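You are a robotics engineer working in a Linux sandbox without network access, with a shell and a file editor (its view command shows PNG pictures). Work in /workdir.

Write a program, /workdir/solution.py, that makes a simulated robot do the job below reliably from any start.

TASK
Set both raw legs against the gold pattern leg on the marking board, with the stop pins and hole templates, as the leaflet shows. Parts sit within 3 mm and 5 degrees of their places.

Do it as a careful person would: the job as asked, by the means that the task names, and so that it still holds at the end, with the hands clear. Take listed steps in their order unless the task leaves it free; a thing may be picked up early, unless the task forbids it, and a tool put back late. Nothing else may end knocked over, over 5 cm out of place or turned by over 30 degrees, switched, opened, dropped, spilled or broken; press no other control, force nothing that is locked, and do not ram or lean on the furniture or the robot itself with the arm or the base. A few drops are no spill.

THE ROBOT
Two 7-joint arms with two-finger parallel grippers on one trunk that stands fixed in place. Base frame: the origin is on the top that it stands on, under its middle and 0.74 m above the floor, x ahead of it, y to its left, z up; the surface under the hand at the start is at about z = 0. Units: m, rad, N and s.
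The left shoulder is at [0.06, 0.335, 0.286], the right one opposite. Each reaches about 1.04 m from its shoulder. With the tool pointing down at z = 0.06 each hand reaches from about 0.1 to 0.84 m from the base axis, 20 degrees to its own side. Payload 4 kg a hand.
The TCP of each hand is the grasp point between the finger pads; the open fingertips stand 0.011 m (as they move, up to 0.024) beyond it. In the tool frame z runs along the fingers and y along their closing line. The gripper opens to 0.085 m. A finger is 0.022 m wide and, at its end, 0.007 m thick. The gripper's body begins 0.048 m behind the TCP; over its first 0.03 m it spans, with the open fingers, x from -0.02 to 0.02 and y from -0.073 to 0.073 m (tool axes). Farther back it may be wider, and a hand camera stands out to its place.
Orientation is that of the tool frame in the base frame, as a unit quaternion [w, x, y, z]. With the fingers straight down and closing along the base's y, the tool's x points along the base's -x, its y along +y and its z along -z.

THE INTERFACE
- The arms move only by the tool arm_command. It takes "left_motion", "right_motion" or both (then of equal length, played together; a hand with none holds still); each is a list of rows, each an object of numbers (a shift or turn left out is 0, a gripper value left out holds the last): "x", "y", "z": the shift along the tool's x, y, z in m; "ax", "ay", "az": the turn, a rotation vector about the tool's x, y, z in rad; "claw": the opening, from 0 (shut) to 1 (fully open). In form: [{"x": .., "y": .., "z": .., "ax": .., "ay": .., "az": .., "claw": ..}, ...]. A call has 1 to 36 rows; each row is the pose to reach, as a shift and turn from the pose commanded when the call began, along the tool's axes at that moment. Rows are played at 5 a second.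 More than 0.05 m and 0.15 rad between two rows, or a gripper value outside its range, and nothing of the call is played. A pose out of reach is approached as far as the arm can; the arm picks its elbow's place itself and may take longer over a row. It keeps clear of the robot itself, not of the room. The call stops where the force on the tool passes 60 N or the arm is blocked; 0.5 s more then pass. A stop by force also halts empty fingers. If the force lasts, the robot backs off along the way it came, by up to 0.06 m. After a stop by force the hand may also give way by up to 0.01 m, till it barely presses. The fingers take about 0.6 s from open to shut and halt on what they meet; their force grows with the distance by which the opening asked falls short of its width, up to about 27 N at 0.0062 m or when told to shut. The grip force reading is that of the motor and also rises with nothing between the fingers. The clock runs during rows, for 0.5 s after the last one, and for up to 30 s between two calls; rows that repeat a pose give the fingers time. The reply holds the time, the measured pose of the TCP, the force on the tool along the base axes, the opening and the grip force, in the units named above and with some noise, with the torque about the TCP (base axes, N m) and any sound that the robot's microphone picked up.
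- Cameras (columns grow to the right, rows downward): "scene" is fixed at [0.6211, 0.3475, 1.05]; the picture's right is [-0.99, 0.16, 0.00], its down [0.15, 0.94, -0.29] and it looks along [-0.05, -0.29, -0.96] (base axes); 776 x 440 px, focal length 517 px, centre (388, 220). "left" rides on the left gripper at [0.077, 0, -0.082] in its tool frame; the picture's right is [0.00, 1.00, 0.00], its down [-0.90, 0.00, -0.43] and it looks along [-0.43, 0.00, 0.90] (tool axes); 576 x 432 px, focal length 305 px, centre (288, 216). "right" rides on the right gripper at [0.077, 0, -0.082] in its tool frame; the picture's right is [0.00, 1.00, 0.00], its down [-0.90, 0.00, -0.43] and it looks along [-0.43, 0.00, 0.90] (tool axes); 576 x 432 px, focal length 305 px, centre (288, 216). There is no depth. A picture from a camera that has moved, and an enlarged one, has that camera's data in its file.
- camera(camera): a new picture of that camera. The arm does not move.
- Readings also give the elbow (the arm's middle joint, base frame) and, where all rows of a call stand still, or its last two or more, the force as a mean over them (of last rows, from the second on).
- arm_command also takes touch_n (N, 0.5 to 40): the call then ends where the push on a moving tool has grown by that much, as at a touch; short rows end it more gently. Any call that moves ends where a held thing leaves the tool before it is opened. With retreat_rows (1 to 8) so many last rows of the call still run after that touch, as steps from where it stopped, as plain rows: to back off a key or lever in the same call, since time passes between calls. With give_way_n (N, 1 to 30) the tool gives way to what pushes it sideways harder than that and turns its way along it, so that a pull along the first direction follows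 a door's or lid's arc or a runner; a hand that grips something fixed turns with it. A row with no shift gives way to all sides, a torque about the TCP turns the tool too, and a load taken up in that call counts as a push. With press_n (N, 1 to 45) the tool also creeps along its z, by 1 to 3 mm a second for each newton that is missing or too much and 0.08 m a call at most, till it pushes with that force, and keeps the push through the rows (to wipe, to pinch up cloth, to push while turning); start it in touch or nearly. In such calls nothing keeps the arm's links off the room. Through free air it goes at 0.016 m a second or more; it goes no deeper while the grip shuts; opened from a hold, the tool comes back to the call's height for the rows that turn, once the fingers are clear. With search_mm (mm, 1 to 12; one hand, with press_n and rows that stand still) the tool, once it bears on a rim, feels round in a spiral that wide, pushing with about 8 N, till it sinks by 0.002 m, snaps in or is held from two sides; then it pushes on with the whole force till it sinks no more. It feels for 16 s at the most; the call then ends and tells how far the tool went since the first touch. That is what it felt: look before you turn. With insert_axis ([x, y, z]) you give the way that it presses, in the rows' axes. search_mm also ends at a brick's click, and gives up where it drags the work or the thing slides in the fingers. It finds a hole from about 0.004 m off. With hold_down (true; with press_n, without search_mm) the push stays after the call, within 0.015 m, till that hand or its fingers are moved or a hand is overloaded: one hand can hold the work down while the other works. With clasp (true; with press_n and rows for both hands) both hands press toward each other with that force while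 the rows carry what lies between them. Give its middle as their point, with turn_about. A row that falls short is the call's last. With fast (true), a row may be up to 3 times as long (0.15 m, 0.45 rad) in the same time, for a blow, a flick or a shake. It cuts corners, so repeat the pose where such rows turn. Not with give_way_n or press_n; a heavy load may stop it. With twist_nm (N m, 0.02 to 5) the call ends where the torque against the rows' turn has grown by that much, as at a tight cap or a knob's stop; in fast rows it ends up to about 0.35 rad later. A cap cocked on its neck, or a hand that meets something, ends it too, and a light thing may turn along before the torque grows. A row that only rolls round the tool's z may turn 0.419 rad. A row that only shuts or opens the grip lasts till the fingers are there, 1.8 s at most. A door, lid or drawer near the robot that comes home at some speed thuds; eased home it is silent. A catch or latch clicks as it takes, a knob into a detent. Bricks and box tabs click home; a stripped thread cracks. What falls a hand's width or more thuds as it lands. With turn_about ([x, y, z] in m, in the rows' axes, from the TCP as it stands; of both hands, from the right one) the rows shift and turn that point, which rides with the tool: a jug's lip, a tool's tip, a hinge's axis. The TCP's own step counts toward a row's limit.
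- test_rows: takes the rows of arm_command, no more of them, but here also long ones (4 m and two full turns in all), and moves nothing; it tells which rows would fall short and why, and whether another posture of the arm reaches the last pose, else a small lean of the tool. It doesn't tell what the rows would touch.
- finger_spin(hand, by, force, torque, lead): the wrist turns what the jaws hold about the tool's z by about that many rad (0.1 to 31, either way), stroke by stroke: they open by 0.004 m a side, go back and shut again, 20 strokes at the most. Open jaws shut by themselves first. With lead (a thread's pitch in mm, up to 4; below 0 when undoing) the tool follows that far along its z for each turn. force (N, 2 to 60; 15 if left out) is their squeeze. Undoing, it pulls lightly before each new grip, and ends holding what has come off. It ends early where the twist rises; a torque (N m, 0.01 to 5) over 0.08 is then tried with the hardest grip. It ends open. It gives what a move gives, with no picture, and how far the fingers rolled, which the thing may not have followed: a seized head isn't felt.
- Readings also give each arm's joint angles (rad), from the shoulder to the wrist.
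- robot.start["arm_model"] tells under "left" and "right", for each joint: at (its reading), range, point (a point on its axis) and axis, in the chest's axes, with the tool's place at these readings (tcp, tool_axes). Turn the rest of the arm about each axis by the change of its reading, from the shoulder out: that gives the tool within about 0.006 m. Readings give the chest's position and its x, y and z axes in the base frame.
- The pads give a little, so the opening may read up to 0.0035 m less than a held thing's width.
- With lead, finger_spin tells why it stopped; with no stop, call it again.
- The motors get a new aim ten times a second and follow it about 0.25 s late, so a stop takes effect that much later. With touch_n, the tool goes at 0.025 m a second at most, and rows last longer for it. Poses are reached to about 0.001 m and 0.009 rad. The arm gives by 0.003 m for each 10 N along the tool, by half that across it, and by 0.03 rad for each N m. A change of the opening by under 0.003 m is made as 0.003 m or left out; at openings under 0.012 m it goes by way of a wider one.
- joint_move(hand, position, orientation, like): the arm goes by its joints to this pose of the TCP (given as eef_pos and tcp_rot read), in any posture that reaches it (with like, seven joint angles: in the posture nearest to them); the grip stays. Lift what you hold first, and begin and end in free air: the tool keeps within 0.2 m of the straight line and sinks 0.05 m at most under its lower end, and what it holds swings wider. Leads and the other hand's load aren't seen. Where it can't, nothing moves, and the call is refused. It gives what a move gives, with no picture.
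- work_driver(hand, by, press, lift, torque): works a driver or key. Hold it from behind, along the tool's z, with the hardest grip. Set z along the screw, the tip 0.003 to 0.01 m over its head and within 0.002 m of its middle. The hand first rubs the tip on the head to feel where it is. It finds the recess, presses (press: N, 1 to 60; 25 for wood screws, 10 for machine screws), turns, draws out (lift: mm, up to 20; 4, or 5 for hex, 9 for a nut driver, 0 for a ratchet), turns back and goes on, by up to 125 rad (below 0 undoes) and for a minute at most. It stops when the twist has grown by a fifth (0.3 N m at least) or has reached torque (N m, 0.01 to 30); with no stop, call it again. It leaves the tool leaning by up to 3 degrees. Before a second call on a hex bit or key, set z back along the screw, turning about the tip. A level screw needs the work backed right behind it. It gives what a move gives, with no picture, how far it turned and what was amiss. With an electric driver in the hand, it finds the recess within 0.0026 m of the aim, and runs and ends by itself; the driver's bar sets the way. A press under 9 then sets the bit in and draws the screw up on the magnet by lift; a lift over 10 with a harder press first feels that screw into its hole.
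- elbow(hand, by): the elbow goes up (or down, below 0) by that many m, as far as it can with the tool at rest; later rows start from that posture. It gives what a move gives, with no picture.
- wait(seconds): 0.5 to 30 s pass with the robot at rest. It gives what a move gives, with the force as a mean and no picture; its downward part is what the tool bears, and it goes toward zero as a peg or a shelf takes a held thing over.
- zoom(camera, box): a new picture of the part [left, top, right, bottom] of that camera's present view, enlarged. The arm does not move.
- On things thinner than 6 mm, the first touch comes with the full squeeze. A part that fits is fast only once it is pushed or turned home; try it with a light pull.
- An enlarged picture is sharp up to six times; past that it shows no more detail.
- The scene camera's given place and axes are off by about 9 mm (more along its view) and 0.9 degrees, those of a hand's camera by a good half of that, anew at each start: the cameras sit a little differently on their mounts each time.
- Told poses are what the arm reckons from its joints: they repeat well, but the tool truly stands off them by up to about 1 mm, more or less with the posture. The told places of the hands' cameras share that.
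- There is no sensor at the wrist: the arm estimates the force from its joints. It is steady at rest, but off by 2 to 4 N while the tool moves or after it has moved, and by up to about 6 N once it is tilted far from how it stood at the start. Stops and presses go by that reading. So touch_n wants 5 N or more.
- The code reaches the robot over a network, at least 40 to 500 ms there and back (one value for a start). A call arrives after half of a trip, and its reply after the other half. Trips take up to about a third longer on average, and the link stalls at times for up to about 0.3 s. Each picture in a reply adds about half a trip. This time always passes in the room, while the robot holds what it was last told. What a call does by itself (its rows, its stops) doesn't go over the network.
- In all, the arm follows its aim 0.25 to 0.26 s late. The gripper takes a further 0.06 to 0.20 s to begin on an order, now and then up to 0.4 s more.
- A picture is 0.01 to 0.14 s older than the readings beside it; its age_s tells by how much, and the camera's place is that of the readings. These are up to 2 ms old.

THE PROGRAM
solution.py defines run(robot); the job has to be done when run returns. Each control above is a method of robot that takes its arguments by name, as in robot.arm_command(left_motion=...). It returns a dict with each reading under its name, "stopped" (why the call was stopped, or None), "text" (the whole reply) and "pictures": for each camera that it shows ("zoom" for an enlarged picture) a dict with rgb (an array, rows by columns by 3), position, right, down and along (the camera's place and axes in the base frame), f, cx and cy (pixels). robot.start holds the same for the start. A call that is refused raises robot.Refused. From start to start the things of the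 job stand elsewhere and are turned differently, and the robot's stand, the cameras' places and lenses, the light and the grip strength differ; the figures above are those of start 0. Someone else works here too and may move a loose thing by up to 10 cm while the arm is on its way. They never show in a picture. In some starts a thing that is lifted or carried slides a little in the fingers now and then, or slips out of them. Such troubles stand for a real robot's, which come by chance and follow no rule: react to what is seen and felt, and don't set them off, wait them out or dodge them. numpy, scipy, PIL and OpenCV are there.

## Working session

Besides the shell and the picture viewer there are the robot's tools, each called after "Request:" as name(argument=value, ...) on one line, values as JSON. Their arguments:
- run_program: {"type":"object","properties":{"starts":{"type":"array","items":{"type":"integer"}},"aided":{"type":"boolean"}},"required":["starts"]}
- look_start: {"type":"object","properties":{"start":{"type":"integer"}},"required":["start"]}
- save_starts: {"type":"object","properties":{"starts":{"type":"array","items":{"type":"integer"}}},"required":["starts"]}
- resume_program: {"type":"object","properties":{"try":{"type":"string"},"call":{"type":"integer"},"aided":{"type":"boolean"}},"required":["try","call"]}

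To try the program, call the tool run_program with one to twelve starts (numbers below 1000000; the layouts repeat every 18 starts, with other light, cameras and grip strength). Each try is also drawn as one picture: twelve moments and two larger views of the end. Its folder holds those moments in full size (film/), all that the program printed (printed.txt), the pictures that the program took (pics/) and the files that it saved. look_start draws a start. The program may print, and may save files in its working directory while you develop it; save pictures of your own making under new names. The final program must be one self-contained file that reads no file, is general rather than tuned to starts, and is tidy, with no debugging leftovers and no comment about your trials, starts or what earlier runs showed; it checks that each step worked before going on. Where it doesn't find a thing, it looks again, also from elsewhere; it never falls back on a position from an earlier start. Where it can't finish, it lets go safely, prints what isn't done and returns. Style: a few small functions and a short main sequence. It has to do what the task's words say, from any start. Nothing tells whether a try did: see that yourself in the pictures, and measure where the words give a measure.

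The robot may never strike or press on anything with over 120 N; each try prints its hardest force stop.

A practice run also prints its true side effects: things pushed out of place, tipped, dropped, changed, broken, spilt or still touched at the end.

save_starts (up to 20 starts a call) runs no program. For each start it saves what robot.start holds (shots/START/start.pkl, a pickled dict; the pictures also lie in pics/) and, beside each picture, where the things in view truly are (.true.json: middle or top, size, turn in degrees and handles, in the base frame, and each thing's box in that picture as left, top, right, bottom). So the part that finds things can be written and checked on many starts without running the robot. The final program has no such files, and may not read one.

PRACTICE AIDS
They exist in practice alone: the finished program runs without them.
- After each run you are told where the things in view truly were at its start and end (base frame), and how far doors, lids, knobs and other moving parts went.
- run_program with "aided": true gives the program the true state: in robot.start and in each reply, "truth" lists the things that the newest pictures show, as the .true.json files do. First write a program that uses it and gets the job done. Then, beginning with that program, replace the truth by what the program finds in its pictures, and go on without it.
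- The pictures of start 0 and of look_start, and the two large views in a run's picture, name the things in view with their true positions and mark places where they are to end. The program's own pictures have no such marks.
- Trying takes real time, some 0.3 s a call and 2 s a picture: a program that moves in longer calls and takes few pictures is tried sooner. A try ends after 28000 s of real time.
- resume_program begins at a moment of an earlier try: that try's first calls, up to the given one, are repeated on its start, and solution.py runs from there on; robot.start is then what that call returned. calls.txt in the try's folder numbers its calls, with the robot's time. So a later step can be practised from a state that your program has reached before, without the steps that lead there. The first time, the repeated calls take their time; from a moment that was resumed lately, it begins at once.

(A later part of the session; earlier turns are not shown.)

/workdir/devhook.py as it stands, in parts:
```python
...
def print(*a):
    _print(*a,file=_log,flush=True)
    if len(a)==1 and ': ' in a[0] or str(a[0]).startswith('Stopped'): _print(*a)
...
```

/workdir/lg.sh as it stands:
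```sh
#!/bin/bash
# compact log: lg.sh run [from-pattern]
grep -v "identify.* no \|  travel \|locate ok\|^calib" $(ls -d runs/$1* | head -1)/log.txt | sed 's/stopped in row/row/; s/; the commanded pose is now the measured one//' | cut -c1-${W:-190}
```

View /workdir/v/a.png

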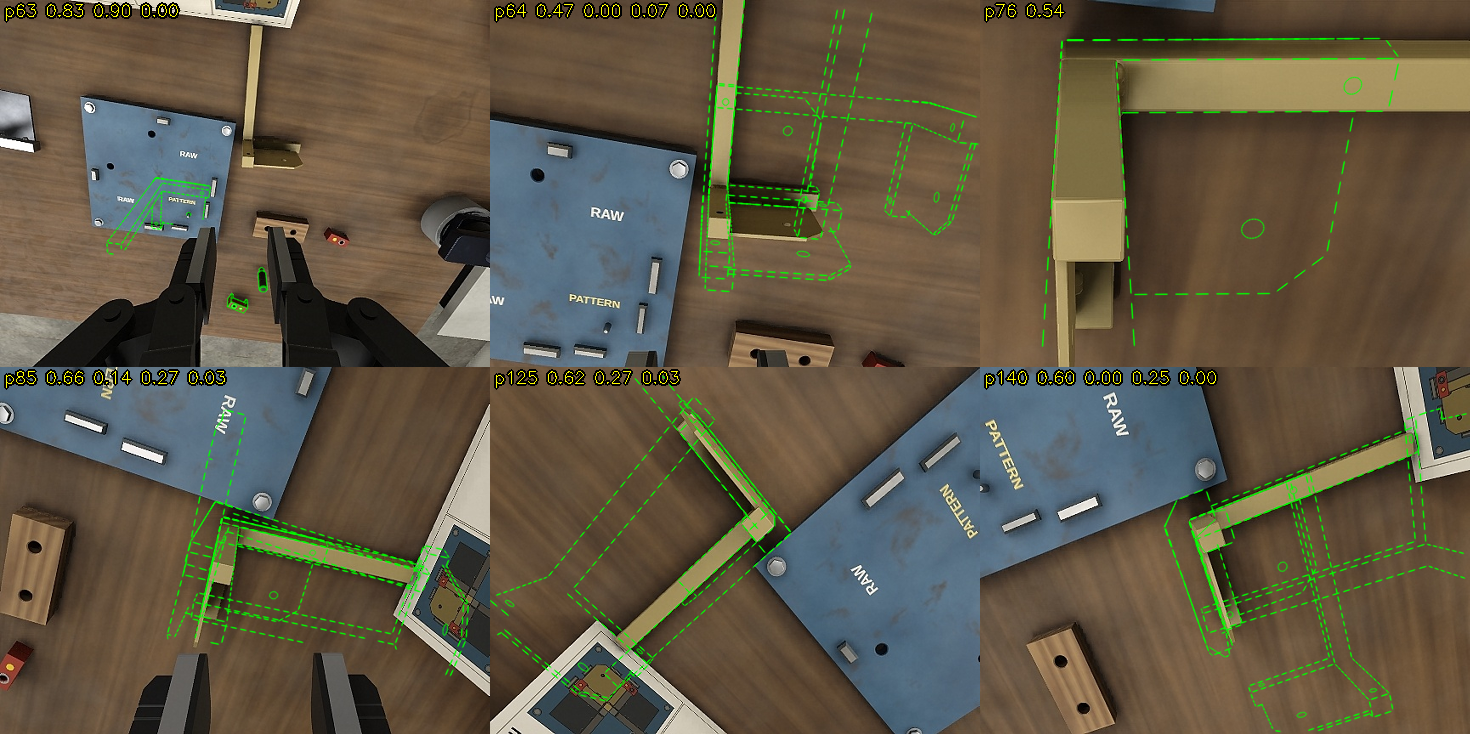

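```bash
cd /workdir && sed -n 344,356p runs/021_start12/log.txt | cut -c1-250; sed -n 716,760p runs/021_start12/log.txt | grep -v "identify.* no\|locate ok\|SEAT" | cut -c1-200; W=230 ./lg.sh 021_start5 | grep -v "^SEAT.*YES\|gap 2[56]\.[0-9] $" | sed -n '/CHOOSE left raw/,/CHOOSE near/p' | head -100; cat > solution.py <<'E'
import numpy as np
from scipy.spatial.transform import Rotation
def run(robot):
    r=robot.start; print(r['left_eef_pos'],r['left_force'],r['time'])
    rows=[{'z':0.005*k} for k in range(1,8)]
    print(robot.test_rows(left_motion=rows)['text'])
    r=robot.arm_command(left_motion=rows); print(r['text']); print(r['stopped'])
E
```

```text
    locate ok hole template [ 132.5 -290.7   11. ] yaw 9.7 tilt 0.0 [-0.6 -0.7 -0. ] mm [-0.   0.   0.1] deg p202:0.83 [TRUE err [ 2. -1. -0.] y10 t0]
    locate ok pin block [ 281.1 -229.9   11. ] yaw 90.3 tilt 0.0 [ 0.7 -1.9 -0. ] mm [-0.   0.  -0.4] deg p202:0.85 [TRUE err [ 1.  0. -0.] y-90 t0]
CHOOSE near hole template direct left hole template [ 132.5 -290.7   11. ] yaw 9.7 tilt 0.0 cost 5.3 tilt 15/15 w42 cpu 1.0
      #590 [ 386.6 -181.8  320.9] F [0.7, -0.6, 0.0] gap 51.5 
  travel left [ 151. -287.   89.] tilt 15 elbow 50 j [ 1.5  1.   0.4  1.1 -0.6  1.2 -1.2] t 1050.7 call 594 cpu 0.1
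    locate ok hole template [ 131.2 -290.    11. ] yaw 10.0 tilt 0.0 [-1.4  0.7 -0. ] mm [-0.   0.   0.3] deg p203:0.90 p204:0.89 [TRUE err [ 0. -0. -0.] y10 t0]
      #597 [ 144.6 -287.3   63.9] F [-0.2, 0.2, 0.7] gap 51.5 
    locate ok hole template [ 131.2 -290.1   11. ] yaw 9.9 tilt 0.0 [ 0. -0. -0.] mm [-0.   0.  -0.2] deg p205:0.87 p206:0.88 [TRUE err [ 0. -0. -0.] y10 t0]
      SHORT #600 [0.017 0.007] j [1.48, 1.031, 0.375, 1.105, -0.637, 1.168, -1.148] model [-1.32  1.03  0.    1.12 -0.3   1.03 -1.33] time: 1056.4 left_eef_pos: [0.1394, -0.2887, 0.0474] left_tcp_rot: [0.008, 0.988, 0.084, -0.13] left_force: [1.7, 0.
      #600 [ 139.4 -288.7   47.4] F [1.7, 0.0, 1.2] gap 51.5 
      #601 [ 139.5 -288.9   47.6] F [1.1, -0.7, 1.2] gap 0.0 
  !! take the fingers missed the hole template p205:0.87 p206:0.88
Trying again: the fingers missed the hole template
      SHORT #1321 [0.024 0.003] j [1.251, 1.005, -0.129, 1.105, -0.178, 1.056, -1.422] model [-1.32  1.03  0.    1.12 -0.31  1.03 -1.35] time: 2400.3 left_eef_pos: [0.1402, -0.2885, 0.054] left_tcp_ro
      #1321 [ 140.2 -288.5   54. ] F [0.0, 0.2, -0.2] gap 52.5 
      #1322 [ 140.2 -288.5   53.9] F [0.0, 0.1, -0.2] gap 0.0 
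  !! take the fingers missed the hole template p389:0.87 p390:0.88
Trying again: the fingers missed the hole template
      #1323 [ 140.3 -288.5   53.9] F [0.1, 0.1, -0.2] gap 51.8 
  travel left [ 166. -238.  320.] tilt 30 elbow 16 j [ 1.1  0.4 -0.1  1.4 -0.4  1.   1.1] t 2419.3 call 1330 cpu 0.1
  travel left [375.  58. 334.] tilt 30 elbow 2 j [ 0.4  0.3  0.   1.6 -0.5  1.4  1.9] t 2424.5 call 1333 cpu 0.0
  travel left [ 60. 580. 436.] tilt 0 elbow 10 j [-1.5 -0.2  0.1  1.6  0.   1.7 -0. ] t 2443.5 call 1347 cpu 0.3
  travel right [  89. -556.  371.] tilt 15 elbow 6 j [-1.5 -0.  -0.   1.7 -0.1  1.7 -0.2] t 2445.1 call 1348 cpu 0.0
    identify hole template [ 130. -301.   11.] p398/399 OK hole template [ 128.2 -289.5   11. ] yaw 10.5 tilt 0.0[TRUE err [-2.  1. -0.] y11 t0] [0.92 0.92 0.92 0.92]
  travel right [ 145. -170.  321.] tilt 30 elbow 2 j [ 1.8 -0.2 -0.   2.1  0.4  1.5 -2.3] t 2464.6 call 1356 cpu 0.3
CHOOSE right hole template detour to hole template [368.8 244.8  11. ] yaw -78.7 tilt 0.0 left hole template [ 129.1 -288.1   11. ] yaw 10.3 tilt 0.0 cost 25.0 tilt 30/30 w42 cpu 1.4
  travel right [  60. -580.  436.] tilt 0 elbow 3 j [-1.6 -0.1 -0.   1.6 -0.   1.7  0. ] t 2483.6 call 1363 cpu 0.3
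      #1364 [ 59.9 579.4 435.9] F [-0.1, 0.3, 0.2] gap 51.8 
  travel left [ 166. -281.   81.] tilt 30 elbow 42 j [ 1.1  1.1 -0.2  1.  -0.3  1.2 -1.2] t 2514.5 call 1376 cpu 0.5
      #1379 [ 154.1 -286.2   59.5] F [0.8, 0.8, 0.7] gap 51.8 
      #1382 [ 137.3 -289.2   28.4] F [1.0, 0.0, 0.0] gap 51.8 
      #1383 [ 137.4 -289.4   28.6] F [1.2, 0.2, 0.1] gap 41.6 
      #1387 [165.9  85.3  55.3] F [0.5, -1.0, 0.7] gap 0.0 STOP stopped in row 13 (left hand): the held thing left the tool; the commanded pose is now the measured one
  !! travel the hole template slipped out of the fingers 
  !! put the hole template slipped out of the fingers 
Trying again: the hole template slipped out of the fingers
      #1388 [165.9  85.3  55.2] F [0.5, -0.9, 0.6] gap 51.8 
  travel left [208. 130. 321.] tilt 30 elbow 4 j [ 0.  -0.  -0.3  2.  -0.4  1.5  2.2] t 2546.0 call 1393 cpu 0.0
  travel left [374.  57. 333.] tilt 30 elbow 9 j [ 0.3  0.3 -0.   1.6 -0.5  1.4  1.9] t 2549.3 call 1395 cpu 0.0
  travel left [ 41. 136. 348.] tilt 0 elbow 1 j [ 1.6 -0.3 -0.   2.  -0.   1.5  1.8] t 2559.0 call 1405 cpu 0.1
    identify hole template [162.  83.  11.] p412/413 OK hole template [164.9  85.3  11. ] yaw -56.9 tilt 0.0[TRUE err [ 1.  1. -0.] y-57 t0] [0.92 0.92 0.92 0.91]
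  travel left [271.  97. 320.] tilt 30 elbow 4 j [ 0.4  0.2  0.   1.8 -0.5  1.5  2.2] t 2568.6 call 1410 cpu 0.1
CHOOSE left raw leg direct left raw leg [761.5  17.7  88.9] yaw -83.1 tilt 0.0 cost 7.7 tilt 15/15 w16 cpu 0.1
      #200 [717.   45.2 172.8] F [0.5, 0.5, 0.9] gap 16.0 
    sight load [-2.5 -1.5 -1.9] mm [-0.2  1.1 -0.3] deg board [-0.6 -0.1  0.4] mm [-0.1 -0.   0. ] deg to go [ -5.7  -5.9 -28.7] mm [-0.1 -0.9  0.2] deg p74:0.83 [TRUE err [ 0. -0. -1.] y0 t1]
      #206 [528.1 -36.  206.9] F [1.6, -0.5, -7.6] gap 16.0 
    sight load [-0.5 -0.3 -1.2] mm [-0.2  0.1  0. ] deg board [-1.  -0.1  0.1] mm [-0.2 -0.   0.1] deg to go [ -3.4  -3.5 -15.7] mm [-0.1 -0.4  0.2] deg p76:0.83 [TRUE err [-0. -1. -1.] y0 t1]
      #209 [527.4 -36.2 203.8] F [2.6, -0.1, -8.1] gap 16.0 
      #210 [524.6 -38.8 203.4] F [1.6, -0.3, -7.8] gap 16.0 
      #211 [523.6 -39.4 189.3] F [-0.2, -1.0, -3.4] gap 16.0 
CHOOSE far raw leg detour to raw leg [ 249.3 -178.1   88.9] yaw 123.8 tilt 0.0 left raw leg [ 887.1 -171.    88.9] yaw -131.5 tilt 0.0 cost 27.4 tilt 60/60 w16 cpu 1.9
      #231 [ 880.6 -111.5  148. ] F [1.2, -0.7, 2.1] gap 16.0 
      #232 [ 878.  -110.2  148.4] F [2.8, -1.0, 1.7] gap 16.0 STOP row 8 (left hand): the arm was blocked
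  !! take the raw leg did not come up p82:0.48 p83:0.52
Trying again: the raw leg did not come up
      #233 [ 877.2 -110.1  148.5] F [3.0, -2.0, 1.6] gap 16.0 STOP row 6 (left hand): the arm was blocked
  !! travel the arm did not get there 
      #234 [ 877.7 -110.2  148.4] F [3.2, -2.4, 1.3] gap 16.0 STOP row 5 (left hand): the force on the tool changed by as much as was asked; the commanded pose now lies on the row's line, as far along as the tool got
    identify raw leg [ 879. -163.   15.] p87/88 OK raw leg [ 884.9 -168.5   88.9] yaw -132.8 tilt 0.0[TRUE err [ 2.  1. -0.] y-133 t0] [0.79 0.79 0.79 0.75]
CHOOSE far raw leg detour to raw leg [567.  236.4  88.9] yaw -156.4 tilt 0.0 right raw leg [ 884.8 -169.2   88.9] yaw -131.6 tilt 0.0 cost 26.8 tilt 45/45 w16 cpu 1.6
      #274 [ 879.9 -114.8  149.3] F [-0.1, -1.4, 1.3] gap 16.0 
      SHORT #275 [0.021 0.026] j [-0.005, 1.122, -0.267, 0.756, -0.419, 0.754, 1.004] model [ 0.08  1.08  0.    0.76  0.72  0.81 -1.12] time: 459.6 left_eef_pos: [0.0599, 0.5801, 0.4359] left_tcp_rot: [-0.001, 0.706, 0.708, 0.001]
      SHORT #276 [0.016 0.024] j [0.305, 1.016, -0.265, 0.857, -0.398, 0.714, 0.956] model [ 0.4   1.02  0.    0.87  0.72  0.77 -1.1 ] time: 463.2 left_eef_pos: [0.0598, 0.5801, 0.4358] left_tcp_rot: [-0.001, 0.706, 0.708, 0.001] 
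  !! sight_in the raw leg does not sit in the fingers as it should p95:0.15
  !! put the raw leg does not sit in the fingers as it should p95:0.15
Trying again: the raw leg does not sit in the fingers as it should
  !! travel the arm did not get there 
      #284 [ 881.1 -115.4  150.8] F [-0.4, -2.0, -1.1] gap 16.0 STOP row 13 (right hand): the force on the tool changed by as much as was asked; the commanded pose now lies on the row's line, as far along as the tool got
    identify raw leg [ 864. -247.   15.] p99/100 OK raw leg [ 874.  -258.4   88.9] yaw -130.4 tilt 0.0[TRUE err [ 1.  1. -0.] y-130 t0] [0.79 0.79 0.79 0.79]
CHOOSE far raw leg detour to raw leg [591.7 194.6  88.9] yaw 7.7 tilt 0.0 right raw leg [ 873.7 -258.4   88.9] yaw -129.0 tilt 0.0 cost 27.0 tilt 45/45 w16 cpu 2.7
      #317 [ 865.6 -199.8  149.6] F [-3.2, 0.3, 2.4] gap 16.0 
      #318 [ 860.5 -200.4  151.5] F [-1.3, -1.0, -6.1] gap 16.0 STOP row 8 (right hand): the arm was blocked
  !! take the raw leg did not come up p104:0.77 p105:0.77
Trying again: the raw leg did not come up
      #319 [ 860.7 -201.8  150.8] F [-0.2, 0.9, -9.4] gap 16.0 STOP row 4 (right hand): the arm was blocked
  !! travel the arm did not get there 
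      #320 [ 861.  -201.6  149.6] F [-0.6, -2.8, -5.8] gap 16.0 STOP row 5 (right hand): the force on the tool changed by as much as was asked; the commanded pose now lies on the row's line, as far along as the tool got
    identify raw leg [ 855. -246.   15.] p112/114 OK raw leg [ 867.4 -263.    88.9] yaw -130.0 tilt 0.0[TRUE err [ 1. -0. -0.] y-130 t0] [0.76 0.76 0.76 0.76]
CHOOSE far raw leg detour to raw leg [592.2 210.8  88.9] yaw -74.3 tilt 0.0 right raw leg [ 867.7 -261.9   88.9] yaw -128.9 tilt 0.0 cost 26.9 tilt 45/45 w16 cpu 0.8
      #375 [ 860.2 -204.2  149.5] F [-2.6, -0.4, -0.6] gap 16.0 
      SHORT #376 [0.027 0.04 ] j [0.374, 1.175, -0.103, 0.632, 0.89, 1.133, 1.738] model [ 0.4   1.13  0.    0.66 -0.8   1.09 -1.75] time: 649.1 left_eef_pos: [0.0603, 0.5796, 0.4359] left_tcp_rot: [0.002, 0.707, 0.707, 0.0] left_
      SHORT #377 [0.028 0.038] j [0.492, 0.955, -0.148, 1.014, 1.021, 0.784, 1.74] model [ 0.56  0.99  0.    1.01 -0.86  0.73 -1.81] time: 653.1 left_eef_pos: [0.0602, 0.5797, 0.4358] left_tcp_rot: [0.002, 0.707, 0.707, 0.0] left_
    sight load [ 0.5  0.3 -0.7] mm [ 0.4  0.3 -1.1] deg board [0. 0. 0.] mm [ 0.  0. -0.] deg to go [ -0.8   0.9 -20.9] mm [-0.2 -0.1  1.3] deg p121:0.73 [TRUE err [ 3.  1. -1.] y-76 t0]
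      #382 [537.5 237.3 158.2] F [-0.6, 0.7, -7.2] gap 16.0 
    sight load [-0.5 -0.7 -0.5] mm [-0.2  0.1 -0.1] deg board [0. 0. 0.] mm [ 0.  0. -0.] deg to go [ 0.5  0.4 -8.1] mm [ 0.3 -0.   0.1] deg p123:0.73 [TRUE err [ 3.  1. -1.] y-74 t0]
      #385 [538.5 236.6 153.1] F [-0.2, 1.5, -5.3] gap 16.0 
      #386 [536.5 237.2 152.4] F [-0.1, -1.3, -7.9] gap 16.0 
      #387 [538.1 237.1 149.2] F [-0.7, 2.4, -2.0] gap 16.0 
    identify raw leg [589. 217.  15.] p127/128 OK raw leg [591.  209.8  88.9] yaw -74.3 tilt 0.0[TRUE err [ 1. -1. -0.] y-74 t0] [0.81 0.81 0.81 0.8 ]
CHOOSE far raw leg direct left raw leg [590.1 210.   88.9] yaw -74.1 tilt 0.0 cost 7.9 tilt 0/0 w16 cpu 0.4
      #425 [546.1 239.3 170. ] F [1.8, 0.2, 0.3] gap 16.0 
    sight load [ 3.6  2.4 -4.3] mm [ 0.3 -0.8  0.3] deg board [-0.9 -0.2  0.3] mm [ 0.  -0.4  0. ] deg to go [  2.3   5.1 -28.2] mm [-0.3  0.2 -0.3] deg p135:0.60 [TRUE err [ 0. -1. -2.] y180 t2]
      #433 [494.4 -67.4 207. ] F [3.0, 0.9, -8.8] gap 16.0 
    sight load [0.1 4.  0.4] mm [ 1.6 -0.1 -0.2] deg board [-0.8 -0.   0.6] mm [ 0.  -0.2  0.1] deg to go [  3.8  -0.2 -16.8] mm [-1.5  0.5  0.4] deg p137:0.88 [TRUE err [ 1.  1. -2.] y179 t2]
      #436 [496.6 -66.1 202.1] F [2.5, 0.7, -9.3] gap 16.0 
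      #437 [499.  -63.6 200.5] F [1.8, -0.4, -8.6] gap 16.0 
      #438 [499.4 -62.7 187. ] F [4.3, 0.6, -4.1] gap 16.0 
CHOOSE left stop pin direct right stop pin [469.  155.9  28. ] yaw 7.4 tilt 0.0 cost 3.3 tilt 0/0 w16 cpu 0.3
      #465 [468.8 156.6  61.9] F [0.8, 0.3, -2.0] gap 15.6 
    sight load [0.5 1.1 1.4] mm [0.2 1.4 0. ] deg board [-0.   0.4  0.1] mm [-0.2  0.   0. ] deg to go [ -0.3   7.1 -37.9] mm [-0.  -1.2  0.2] deg p146:0.62 [TRUE err [2. 1. 2.] y-114 t1]
      #471 [584.9 -60.6  85. ] F [0.5, -0.1, 0.1] gap 15.6 
    sight load [ 0.3 -0.4  1. ] mm [ 0.4  0.2 -0. ] deg board [-0.2  1.2 -0.4] mm [-0.4  0.   0. ] deg to go [ -0.9   4.8 -23.9] mm [-0.7 -0.3  0.1] deg p148:0.55 [TRUE err [ 2. -1.  3.] y-114 t2]
      #474 [583.9 -59.1  78.4] F [-1.6, -0.5, 0.9] gap 15.6 
      #475 [583.9 -55.4  78.9] F [-0.9, 2.0, 0.8] gap 15.6 
      SHORT #476 [0.007 0.003] j [0.492, 0.892, -0.007, 1.274, 0.047, 0.962, -0.791] model [ 0.5   0.9   0.    1.28 -0.04  0.94  0.79] time: 811.4 left_eef_pos: [0.06, 0.5798, 0.436] left_tcp_rot: [0.001, 0.709, 0.705, -0.001] lef
      #476 [584.4 -56.   64.2] F [-2.1, -2.6, 11.1] gap 15.6 
      SHORT #477 [0.008 0.003] j [0.496, 0.867, -0.005, 1.272, 0.047, 0.988, -0.792] model [ 0.5   0.86  0.    1.26 -0.04  1.01  0.79] time: 813.4 left_eef_pos: [0.0601, 0.5798, 0.436] left_tcp_rot: [0.001, 0.709, 0.705, -0.001] l
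      #477 [582.6 -55.7  79.4] F [-0.3, 0.4, -2.3] gap 15.6 
    sight load [ 0.4 -0.1  0.3] mm [-0.1 -0.3  0. ] deg board [-0.3  0.7 -0.2] mm [-0.4  0.1  0.1] deg to go [  0.5   0.2 -18.4] mm [0.1 0.4 0.1] deg p150:0.58 [TRUE err [ 2. -0.  2.] y-114 t2]
      #480 [583.8 -58.8  83.5] F [-1.2, 0.1, -0.6] gap 15.6 
    sight load [-0.   0.   0.1] mm [-0.2  0.5 -0. ] deg board [-0.3  0.7 -0.1] mm [-0.4  0.1  0. ] deg to go [ -0.7   3.4 -22.5] mm [ 0.3 -0.2 -0.4] deg p152:0.59 [TRUE err [ 3. -0.  3.] y-114 t2]
      #483 [581.1 -59.2  78.4] F [-0.1, -1.5, 0.1] gap 15.6 
      #484 [581.8 -55.4  78.2] F [-0.1, -1.1, -2.3] gap 15.6 
      SHORT #485 [0.008 0.006] j [0.494, 0.885, -0.005, 1.293, 0.044, 0.944, -0.791] model [ 0.5   0.89  0.    1.3  -0.04  0.93  0.79] time: 821.9 left_eef_pos: [0.06, 0.5799, 0.436] left_tcp_rot: [0.001, 0.709, 0.705, -0.001] lef
      #485 [583.4 -56.2  64.3] F [0.3, -2.5, 11.9] gap 15.6 
      SHORT #486 [0.007 0.011] j [0.49, 0.862, -0.012, 1.283, 0.04, 0.984, -0.778] model [ 0.5   0.85  0.    1.28 -0.04  0.99  0.79] time: 823.9 left_eef_pos: [0.0601, 0.5798, 0.436] left_tcp_rot: [0.001, 0.709, 0.705, -0.001] lef
      #486 [579.9 -56.   80.1] F [-0.3, -1.0, -1.4] gap 15.6 
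    sight load [ 5.  -1.1  3.1] mm [-0.3 -3.1 -0.1] deg board [-0.5  0.5 -0.2] mm [-0.3  0.   0. ] deg to go [ -1.6   0.9 -22.4] mm [ 0.2  2.6 -0.3] deg p154:0.55 [TRUE err [ 4. -1.  6.] y-114 t8]
      #489 [580.3 -58.4  79.4] F [-0.6, 0.6, -0.5] gap 15.6 
    sight load [0.6 0.  0.6] mm [-0.   0.1 -0. ] deg board [-0.2  0.4 -0.4] mm [-0.3  0.   0. ] deg to go [  0.1   3.2 -22.1] mm [0.2 0.1 0.2] deg p156:0.55 [TRUE err [ 5. -1.  6.] y-114 t5]
      #492 [582.6 -59.7  78. ] F [-2.6, 1.6, 3.7] gap 15.6 
      #493 [582.1 -55.9  71.8] F [-1.5, 2.0, -1.1] gap 15.6 
      #494 [583.2 -56.6  64.1] F [2.4, 0.2, 0.0] gap 15.6 STOP row 10 (right hand): the force on the tool changed by as much as was asked; the commanded pose now lies on the row's line, as far along as the tool got
      #495 [580.7 -56.3  82.9] F [-2.1, 1.6, -3.3] gap 15.6 
    sight load [0.7 0.3 0.6] mm [ 0.2 -0.4 -0. ] deg board [-0.2  0.6 -0.1] mm [-0.3  0.   0. ] deg to go [ -0.8   1.  -25.9] mm [0.  0.3 0.4] deg p158:0.56 [TRUE err [ 5. -1.  7.] y-114 t6]
      #498 [580.5 -59.   79.8] F [-1.0, -0.3, -0.5] gap 15.6 
    sight load [0.  0.  0.3] mm [ 0.2  0.8 -0. ] deg board [-0.4  0.4 -0. ] mm [-0.3  0.   0. ] deg to go [ -0.4   3.4 -23. ] mm [-0.3 -0.9 -0. ] deg p160:0.54 [FALSE err [ 6. -1.  7.] y-113 t6]
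      #501 [579.1 -59.   77.9] F [-1.5, 1.1, 6.2] gap 15.6 
      #502 [578.6 -58.3  77.6] F [-4.4, 0.6, 10.6] gap 15.6 
      #503 [582.2 -56.1  63.5] F [0.7, -0.2, -0.5] gap 15.6 STOP row 11 (right hand): the force on the tool changed by as much as was asked; the commanded pose now lies on the row's line, as far along as the tool got
      #504 [579.  -57.2  82.4] F [-0.3, 0.9, -1.5] gap 15.6 
  !! sight_in the stop pin does not sit in the fingers as it should p162:0.40
  !! put the stop pin does not sit in the fingers as it should p162:0.40
Trying again: the stop pin does not sit in the fingers as it should
      #509 [461.7 156.8  61.1] F [0.4, -0.8, 2.1] gap 15.6 STOP row 12 (right hand): the force on the tool changed by as much as was asked; the commanded pose now lies on the row's line, as far along as the tool got
    identify stop pin [469. 163.  15.] p167/173 OK stop pin [467.  155.9  28. ] yaw -6.9 tilt 0.0[TRUE err [ 2. -0.  0.] y-106 t0] [0.65 0.65 0.65 0.65]
CHOOSE left stop pin direct right stop pin [467.5 155.9  28. ] yaw -6.9 tilt 0.0 cost 3.9 tilt 15/15 w16 cpu 0.4
      #545 [468.8 153.7  60.8] F [-1.9, -0.2, 0.4] gap 15.6 
    sight load [ 0.3  0.8 -0.1] mm [ 0.   0.1 -0. ] deg board [-0.5  0.2 -0. ] mm [-0.1  0.1 -0. ] deg to go [ -0.1   7.3 -36.1] mm [ 0.  -0.2 -0.1] deg p180:0.62 [TRUE err [0. 0. 0.] y-85 t1]
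      #551 [589.6 -61.9  85.1] F [-0.1, 0.1, 0.1] gap 15.6 
    sight load [ 0.2 -0.4 -0.2] mm [-0.4  0.1 -0.2] deg board [-0.3  0.  -0.1] mm [-0.1  0.1 -0.1] deg to go [ -0.6   3.2 -22.1] mm [ 0.4 -0.2  0.1] deg p182:0.61 [TRUE err [1. 0. 0.] y-85 t1]
      #554 [588.7 -63.   80.9] F [-0.9, -0.5, -0.3] gap 15.6 
```

Request:
resume_program(try="021_start12", call=599)

```text
start 12: the program ran to its end; ended at 1057 s after 2 calls; force stops 1, the hardest at 60 N; side effects: none; picture: runs/022_start12/film.png
truly, at the start (base frame, m): gold pattern leg middle [0.418, -0.201, 0.089], turned -141.0 degrees; raw leg middle [0.481, 0.199, 0.089], turned -111.0 degrees; stop pin middle [0.188, -0.077, 0.028], turned 83.0 degrees; hole template middle [0.131, -0.29, 0.011], turned 10.0 degrees; raw leg middle [0.306, 0.43, 0.089], turned 14.0 degrees; stop pin middle [0.122, -0.169, 0.028], turned -2.0 degrees; hole template middle [0.361, -0.357, 0.011], turned 124.0 degrees; leaflet middle [0.659, 0.03, 0.133], turned -90.0 degrees; pin block middle [0.28, -0.23, 0.011], turned -90.0 degrees
truly, at the end (base frame, m): gold pattern leg middle [0.3, -0.04, 0.105], turned -180.0 degrees; raw leg middle [0.299, 0.057, 0.105], turned 90.0 degrees; stop pin middle [0.357, 0.085, 0.03], turned 106.0 degrees; hole template middle [0.131, -0.29, 0.011], turned 10.0 degrees; raw leg middle [0.397, -0.041, 0.105], turned -90.0 degrees; stop pin middle [0.425, 0.017, 0.03], turned 4.0 degrees; hole template middle [0.361, -0.357, 0.011], turned 124.0 degrees; pin block middle [0.28, -0.23, 0.011], turned -90.0 degrees
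[0.1446, -0.2872, 0.064] [-0.1, 0.1, 0.5] 1054.5
left hand would fall short: row 5, 6, 7 (row 5: the arm would meet the robot's body; short by 0.006 m and 0.0 rad; no clear posture reaches the last pose from here; it does with the tool turned by [-0.244, -0.052, 0.07] rad about the base axes)
time: 1056.6
left_eef_pos: [0.1392, -0.2889, 0.0455]
left_tcp_rot: [0.013, 0.988, 0.088, -0.13]
left_force: [0.3, -0.2, 0.3]
left_moment: [0.0, -0.03, 0.06]
left_finger_gap: 0.0515
left_grasp_force: 0.1
left_joint angles: [1.478, 1.026, 0.368, 1.124, -0.639, 1.143, -1.147]
left_elbow: [0.099, -0.0292, 0.502]
left hand out of reach, approached as far as the arm can: row 5 (row 5: the arm would meet the robot's body; short by 0.006 m and 0.0 rad)
right_eef_pos: [0.0604, -0.5803, 0.4361]
right_tcp_rot: [-0.002, -0.706, 0.708, -0.001]
right_force: [0.5, -0.9, 1.6]
right_moment: [0.42, 0.0, -0.19]
right_finger_gap: 0.0259
right_grasp_force: 0.0
right_joint angles: [-1.607, -0.148, -0.028, 1.58, -0.002, 1.707, 0.007]
right_elbow: [0.0572, -0.2682, 0.7021]
left joints allow a turn about the tool's z of: [0.349, -1.047]
chest position: [0.0, 0.0, 0.2859]
chest axes: [[1.0, 0.0, 0.0], [0.0, 1.0, 0.0], [0.0, 0.0, 1.0]]
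stops so far: 1, the hardest at 60 N
None
```

```bash
cd /workdir && wc -l src/*.py && cat src/10_geometry.py src/20_things.py
```

```text
  147 src/10_geometry.py
  149 src/20_things.py
  260 src/30_planning.py
  231 src/40_vision.py
   92 src/50_arm.py
  236 src/60_bench.py
  176 src/70_job.py
 1291 total
"""Set the pattern leg, two raw legs, two stop pins and two hole templates on the marking board.

Every thing is known by its shape and is found by fitting that shape to edges in the pictures.
Poses are 4 x 4 matrices in the base frame. Shapes are given in mm, all else in m and rad.
"""
from contextlib import suppress
from dataclasses import dataclass, replace
from functools import cache
from itertools import islice, pairwise, product

import cv2
import numpy as np
from numpy.linalg import inv, norm
from scipy.ndimage import gaussian_filter1d
from scipy.spatial import ConvexHull
from scipy.spatial.transform import Rotation

MM = 0.001


class Trouble(Exception):
    """A step did not work as planned."""


# ---------------------------------------------------------------- geometry

def pose(position=(0, 0, 0), turn=(0, 0, 0)):
    matrix = np.eye(4)
    matrix[:3, :3] = Rotation.from_rotvec(turn).as_matrix()
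    matrix[:3, 3] = position
    return matrix


def spin(x=0.0, y=0.0, z=0.0):
    """A turn by degrees about x, then y, then z."""
    return pose(turn=Rotation.from_euler("xyz", [x, y, z], degrees=True).as_rotvec())


def shifted(poses, shift):
    poses = np.array(poses)
    poses[..., :3, 3] += shift
    return poses


def raised(poses, height):
    return shifted(poses, (0, 0, height))


def apply(poses, points):
    return np.atleast_2d(points) @ poses[..., :3, :3].swapaxes(-1, -2) + poses[..., None, :3, 3]


def turn_of(matrix):
    return Rotation.from_matrix(matrix[..., :3, :3]).as_rotvec()


def difference(a, b):
    """Distance and angle between two poses."""
    return norm(a[:3, 3] - b[:3, 3]), norm(turn_of(inv(a) @ b))


def between(a, b, step, turn_step):
    """Evenly spaced poses on the straight way from a to b, without a."""
    distance, angle = difference(a, b)
    count = int(max(1, np.ceil(distance / step), np.ceil(angle / turn_step)))
    share = np.arange(1, count + 1)[:, None] / count
    poses = shifted(np.tile(a, (count, 1, 1)), share * (b[:3, 3] - a[:3, 3]))
    poses[:, :3, :3] = a[:3, :3] @ Rotation.from_rotvec(share * turn_of(inv(a) @ b)).as_matrix()
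    return poses


def unit(vectors):
    return vectors / np.maximum(norm(vectors, axis=-1, keepdims=True), 1e-12)


def box(x, y, z):
    return np.array(list(product(x, y, z)), float)


def circle(x, y, z, radius, corners=24):
    angle = np.arange(corners) * 2 * np.pi / corners
    return np.c_[x + radius * np.cos(angle), y + radius * np.sin(angle), np.full(corners, z)]


def lathe(x, y, *profile):
    return np.vstack([circle(x, y, z, radius) for z, radius in profile])


class Shape:
    """Convex pieces and flat round marks, with their edges cut into short bits."""

    def __init__(self, pieces, marks=(), bit=8):
        self.pieces = [piece * MM for piece in pieces]
        self.corners = np.vstack(self.pieces)
        self.middle = (self.corners.min(0) + self.corners.max(0)) / 2
        self.radius = norm(self.corners - self.middle, axis=1).max()
        hulls = [ConvexHull(piece) for piece in self.pieces]
        cores = np.array([piece.mean(0) for piece in self.pieces])
        self.balance = np.average(cores, 0, [hull.volume for hull in hulls])
        self.planes = [np.unique(hull.equations.round(7), axis=0) for hull in hulls]
        edges = [(*edge, k) for k, hull in enumerate(hulls) for edge in self.edges_of(hull)]
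        for ring in (circle(*mark) * MM for mark in marks):
            edges += [(a, b, (0, 0, 1), (0, 0, 1), -1) for a, b in zip(ring, np.roll(ring, 1, 0))]
        bits = []
        for a, b, left, right, k in edges:
            count = int(np.ceil(norm(b - a) / (bit * MM)))
            bits += [(a + (b - a) * (i + 0.5) / count, (b - a) / count / 2, left, right, (k, k, k)) for i in range(count)]
        bits = np.array(bits)
        at, left, right = bits[:, 0], bits[:, 2] * 0.3 * MM, bits[:, 3] * 0.3 * MM
        flush = (self.distance(at + left - right) < 0) | (self.distance(at - left + right) < 0)
        flush &= self.distance(at + left + right) > 0
        self.at, self.half, self.left, self.right, owner = bits[~flush].swapaxes(0, 1)
        self.owner = owner[:, 0].astype(int)    # the piece of each bit, or -1 for a mark
        bend = (self.left * self.right).sum(1)
        self.sharp = (bend < 0.8) | (bend > 0.99999)
        self.inner = self.at + 0.4 * (cores[self.owner] - self.at) * (self.owner >= 0)[:, None]
        points = np.vstack([self.corners, self.at, self.inner])
        self.skin = points[np.unique((points / (1.5 * bit * MM)).round(), axis=0, return_index=True)[1]]

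    @staticmethod
    def edges_of(hull):
        for i, (triangle, neighbours) in enumerate(zip(hull.simplices, hull.neighbors)):
            for k, j in enumerate(neighbours):
                left, right = hull.equations[[i, j], :3]
                if i < j and left @ right < 0.9999:
                    yield *hull.points[np.delete(triangle, k)], left, right

    def distance(self, points):
        """How far the points are outside the shape; never overstated."""
        return np.min([(p[:, :3] @ points.T + p[:, 3:]).max(0) for p in self.planes], axis=0)

    def hides(self, points, eye):
        hidden = np.zeros(len(points), bool)
        for planes in self.planes:
            height = points @ planes[:, :3].T + planes[:, 3] + MM
            slope = (eye - points) @ planes[:, :3].T + 1e-12
            enter = np.where(slope < 0, -height / slope, 0).max(1)
            leave = np.where(slope > 0, -height / slope, 1).min(1)
            hidden |= enter.clip(0, 1) < leave.clip(0, 1)
        return hidden

    def outline(self, eye):
        """The edge bits that show from the eye, which is given in the shape's frame."""
        sight = unit(eye - self.at)
        facing = np.sort([(self.left * sight).sum(1), (self.right * sight).sum(1)], axis=0)
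        shown = np.flatnonzero((facing[0] < 0) & (facing[1] > 0) | self.sharp & (facing[0] > 0.2))
        return shown[~self.hides(self.at[shown], eye)]


# ---------------------------------------------------------------- the things of the job

@dataclass(eq=False)
class Kind:
    name: str
    shape: Shape
    colour: str = ""
    rests: tuple = (np.eye(4),)     # the ways in which it can lie on the table
    turns: int = 1                  # how often it looks the same in a turn about its own z
    grips: tuple = ()
    sink: float = 0.0               # how deep it goes into its seat
    lean: float = 90.0              # how far the tool may lean when it is seated, in degrees
    ends: tuple = ((0, 0, 0),) * 2  # a light and a dark point, by which its ends are told apart


@dataclass(eq=False)
class Thing:
    kind: Kind
    pose: np.ndarray

    @property
    def middle(self):
        return apply(self.pose, self.kind.shape.middle)[0]

    @property
    def skin(self):
        return apply(self.pose, self.kind.shape.skin)

    def moved(self, motion):
        return Thing(self.kind, motion @ self.pose)


@dataclass(eq=False)
class Grip:
    pose: np.ndarray                # of the tool, in the thing's frame
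    width: float
    cost: float


def fingertip(gap):
    """How far the fingertips stand beyond the TCP."""
    return np.interp(gap, [0.016, 0.042, 0.060, 0.085], [0.0242, 0.022, 0.0189, 0.0108])


def place(x, y, z, *turn):
    return pose(np.array([x, y, z]) * MM) @ spin(*turn)


def grips(frame, width, yaws, tilts, depth, sides=(0,), cost=0.0):
    """Grips from the frame's z side. Its origin lies on the pads by depth from the tips and by side from their middle."""
    return [Grip(frame @ spin(180, tilt, yaw) @ place(side, 0, depth - fingertip(width * MM) / MM),
                 width * MM, cost + abs(side) / 20) for yaw, tilt, side in product(yaws, tilts, sides)]


def low_grips(frame, width, yaws, cost):
    """Grips across a rod along the frame's z that leave the fingers clear of what the rod lies on."""
    return [grip for tilt in np.radians([30, 45, 60, 75, 90]) for grip in grips(
        frame, width, yaws, np.degrees([tilt, -tilt]), (6.4 - 11 * np.cos(tilt)) / np.sin(tilt), cost=cost)]


def lying(shape, *turns):
    return [raised(turn, -apply(turn, shape.corners)[:, 2].min()) for turn in turns]


def leg(name, colour, cut, holes):
    bar, length, edge = (-47.8, -32.2), (-47.8, 47.8), 41.75
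    plate = [(-47.8, -47.8), (edge, -47.8), (edge, edge - cut), (edge - cut, edge), (-47.8, edge)]
    shape = Shape([box(bar, bar, (0, 177.8)), box(length, bar, (0, 15.8)), box(bar, length, (0, 15.8)),
                   np.array([(x, y, z) for x, y in plate for z in (0, 3)])], holes)
    yaws = range(0, 360, 90)
    holds = (grips(place(-40, -40, 160), 16, yaws, [0], 14, sides=(0, -6, 6))
             + grips(place(-40, -40, 160), 16, yaws, (-15, 15), 14, sides=(0, -10, 10))
             + grips(place(-40, -40, 145), 16, yaws, (-30, 30, -45, 45, -60, 60, -75, 75), 19))
    for height in (60, 85, 110):
        holds += low_grips(place(-40, -40, height), 16, yaws, 3)
    for bar_end in (place(-40, 30, 8, -90), place(30, -40, 8, -90, 0, -90)):
        holds += grips(bar_end, 16, (0, 180), range(-60, 61, 20), 14, cost=3)
    return Kind(name, shape, colour, lying(shape, spin(), spin(x=90), spin(y=-90)), 1, holds, 9 * MM, 20)


def pin():
    shape = Shape([lathe(0, 0, (14, 8), (54.5, 8), (56, 6.5)), lathe(0, 0, (0, 3.5), (2, 5), (14, 5))], bit=5)
    holds = grips(place(0, 0, 47), 16, [0], (0, -15, 15, -30, 30, -45, 45), 10)
    for height, width, cost in [(44, 16, 1), (54, 16, 4), (30, 16, 3), (2, 10, 6)]:
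        holds += low_grips(place(0, 0, height), width, [0], cost)
    for depth, cost in [(5, 3), (2, 5)]:
        holds += grips(place(0, 0, 28, 90), 56, (0, 180), [0], depth, (0, -6, 6, -10, 10), cost)
    return Kind("stop pin", shape, "dark", lying(shape, spin(), spin(y=90)), 24, holds, 14 * MM,
                ends=((0, 0, 7), (0, 0, 49)))


def template():
    feet = [box((-9, 9), (17 * side, 20.9 * side), (0, 10)) for side in (-1, 1)]
    shape = Shape([box((-9, 9), (-20.9, 20.9), (10, 22)), *feet],
                  [(0, 8.2, 22, 3.7), (0, -8.2, 22, 6.1), (0, -8.2, 22, 4.1)], bit=4)
    upright, around = range(-45, 46, 15), range(-180, 180, 15)
    holds = (grips(place(0, 0, 16), 42, (0, 180), upright, 7) + grips(place(0, 0, 17), 18, (90, 270), upright, 5, cost=0.5)
             + grips(place(0, 0, 16), 18, (90, 270), around, 3, cost=2))
    for depth, cost in [(-1, 2), (-5, 4)]:
        holds += grips(place(0, 0, 11), 42, (0, 180), around, depth, cost=cost)
    rests = lying(shape, spin(), spin(y=90), spin(y=-90), spin(x=180), spin(x=90), spin(x=-90))
    return Kind("hole template", shape, "red", rests, 1, holds, 10 * MM, ends=((0, 8, 22), (0, -8, 22)))


def board():
    tops = [((-93.3, -88.8), (-58.4, -30.4)), ((-100.9, -94.8), (-12.5, 19.5)), ((102.1, 108.2), (-14.5, 1.5))]
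    stops = [np.vstack([box(x, y, [24.1]), box(np.add(x, (-2, 2)), np.add(y, (-2, 2)), (16, 22.1))])
             for top in tops for x, y in (top, top[::-1])]
    dowel = lathe(-59.4, -59.4, (16, 3.25), (23, 3.25), (26, 1.5))
    holes = [(12.05, 80.2, 15.2, 5.5), (80.2, 12.05, 15.2, 5.5)]
    washers = [(x, y, 17.4, 8) for x, y in product((-106.1, 106.1), repeat=2)]
    slab = box((-119.4, 119.4), (-119.4, 119.4), (0, 16))
    return Kind("marking board", Shape([slab, dowel, *stops], holes + washers), "blue")


def leaflet():
    sheet = np.array([(x, y, z) for x, z in [(-96.5, 0), (96.5, 0), (53.5, 265)] for y in (-210, 210)], float)
    return Kind("leaflet", Shape([sheet], bit=20), "pale")


GOLD = leg("gold pattern leg", "gold", 16.3, [(15, 15, 3, 3.75), (36, -40, 16, 2.5), (-40, 36, 16, 2.5)])
RAW = leg("raw leg", "grey", 0, [])
PIN, TEMPLATE, BOARD, LEAFLET = pin(), template(), board(), leaflet()
BLOCK = Kind("pin block", Shape([box((-50, 50), (-22, 22), (0, 22))], [(-25, 0, 22, 5.5), (25, 0, 22, 5.5)], 5),
             "wood", turns=2)
WALL = Kind("wall", Shape([box((0, 500), (-1500, 1500), (0, 1500))], bit=1000))
STAND = Kind("robot's stand", Shape([
    lathe(0, 0, (0, 50), (85, 50)), box((-105, 72), (-27, 27), (85, 112)),
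    np.vstack([circle(0, 0, 110, 22), circle(-215, 0, 1000, 22)]),
    *[lathe(60, y, (0, 52), (335, 52)) for y in (-330, 330)]], bit=1000))


@dataclass(eq=False)
class Step:
    name: str
    kind: Kind
    place: np.ndarray               # in the board's frame, whose x points to the leaflet
    bias: tuple = (0, 0, 0)         # mm off the place, away from other parts and toward the chamfers


STEPS = [Step("gold pattern leg", GOLD, place(-44.4, -44.4, 16, 0, 0, 180)),
         Step("left raw leg", RAW, place(-44.4, 51.6, 16, 0, 0, 90), (-0.6, 0.6, 0)),
         Step("far raw leg", RAW, place(51.6, -44.4, 16, 0, 0, -90), (0.6, -0.6, 0)),
         Step("left stop pin", PIN, place(12.05, 80.2, 2), (0.6, 0, 0)),
         Step("far stop pin", PIN, place(80.2, 12.05, 2), (0, 0.6, 0)),
         Step("near hole template", TEMPLATE, place(-80.4, 3.6, 22, 0, 0, 180)),
         Step("right hole template", TEMPLATE, place(3.6, -80.4, 22, 0, 0, 90))]
```

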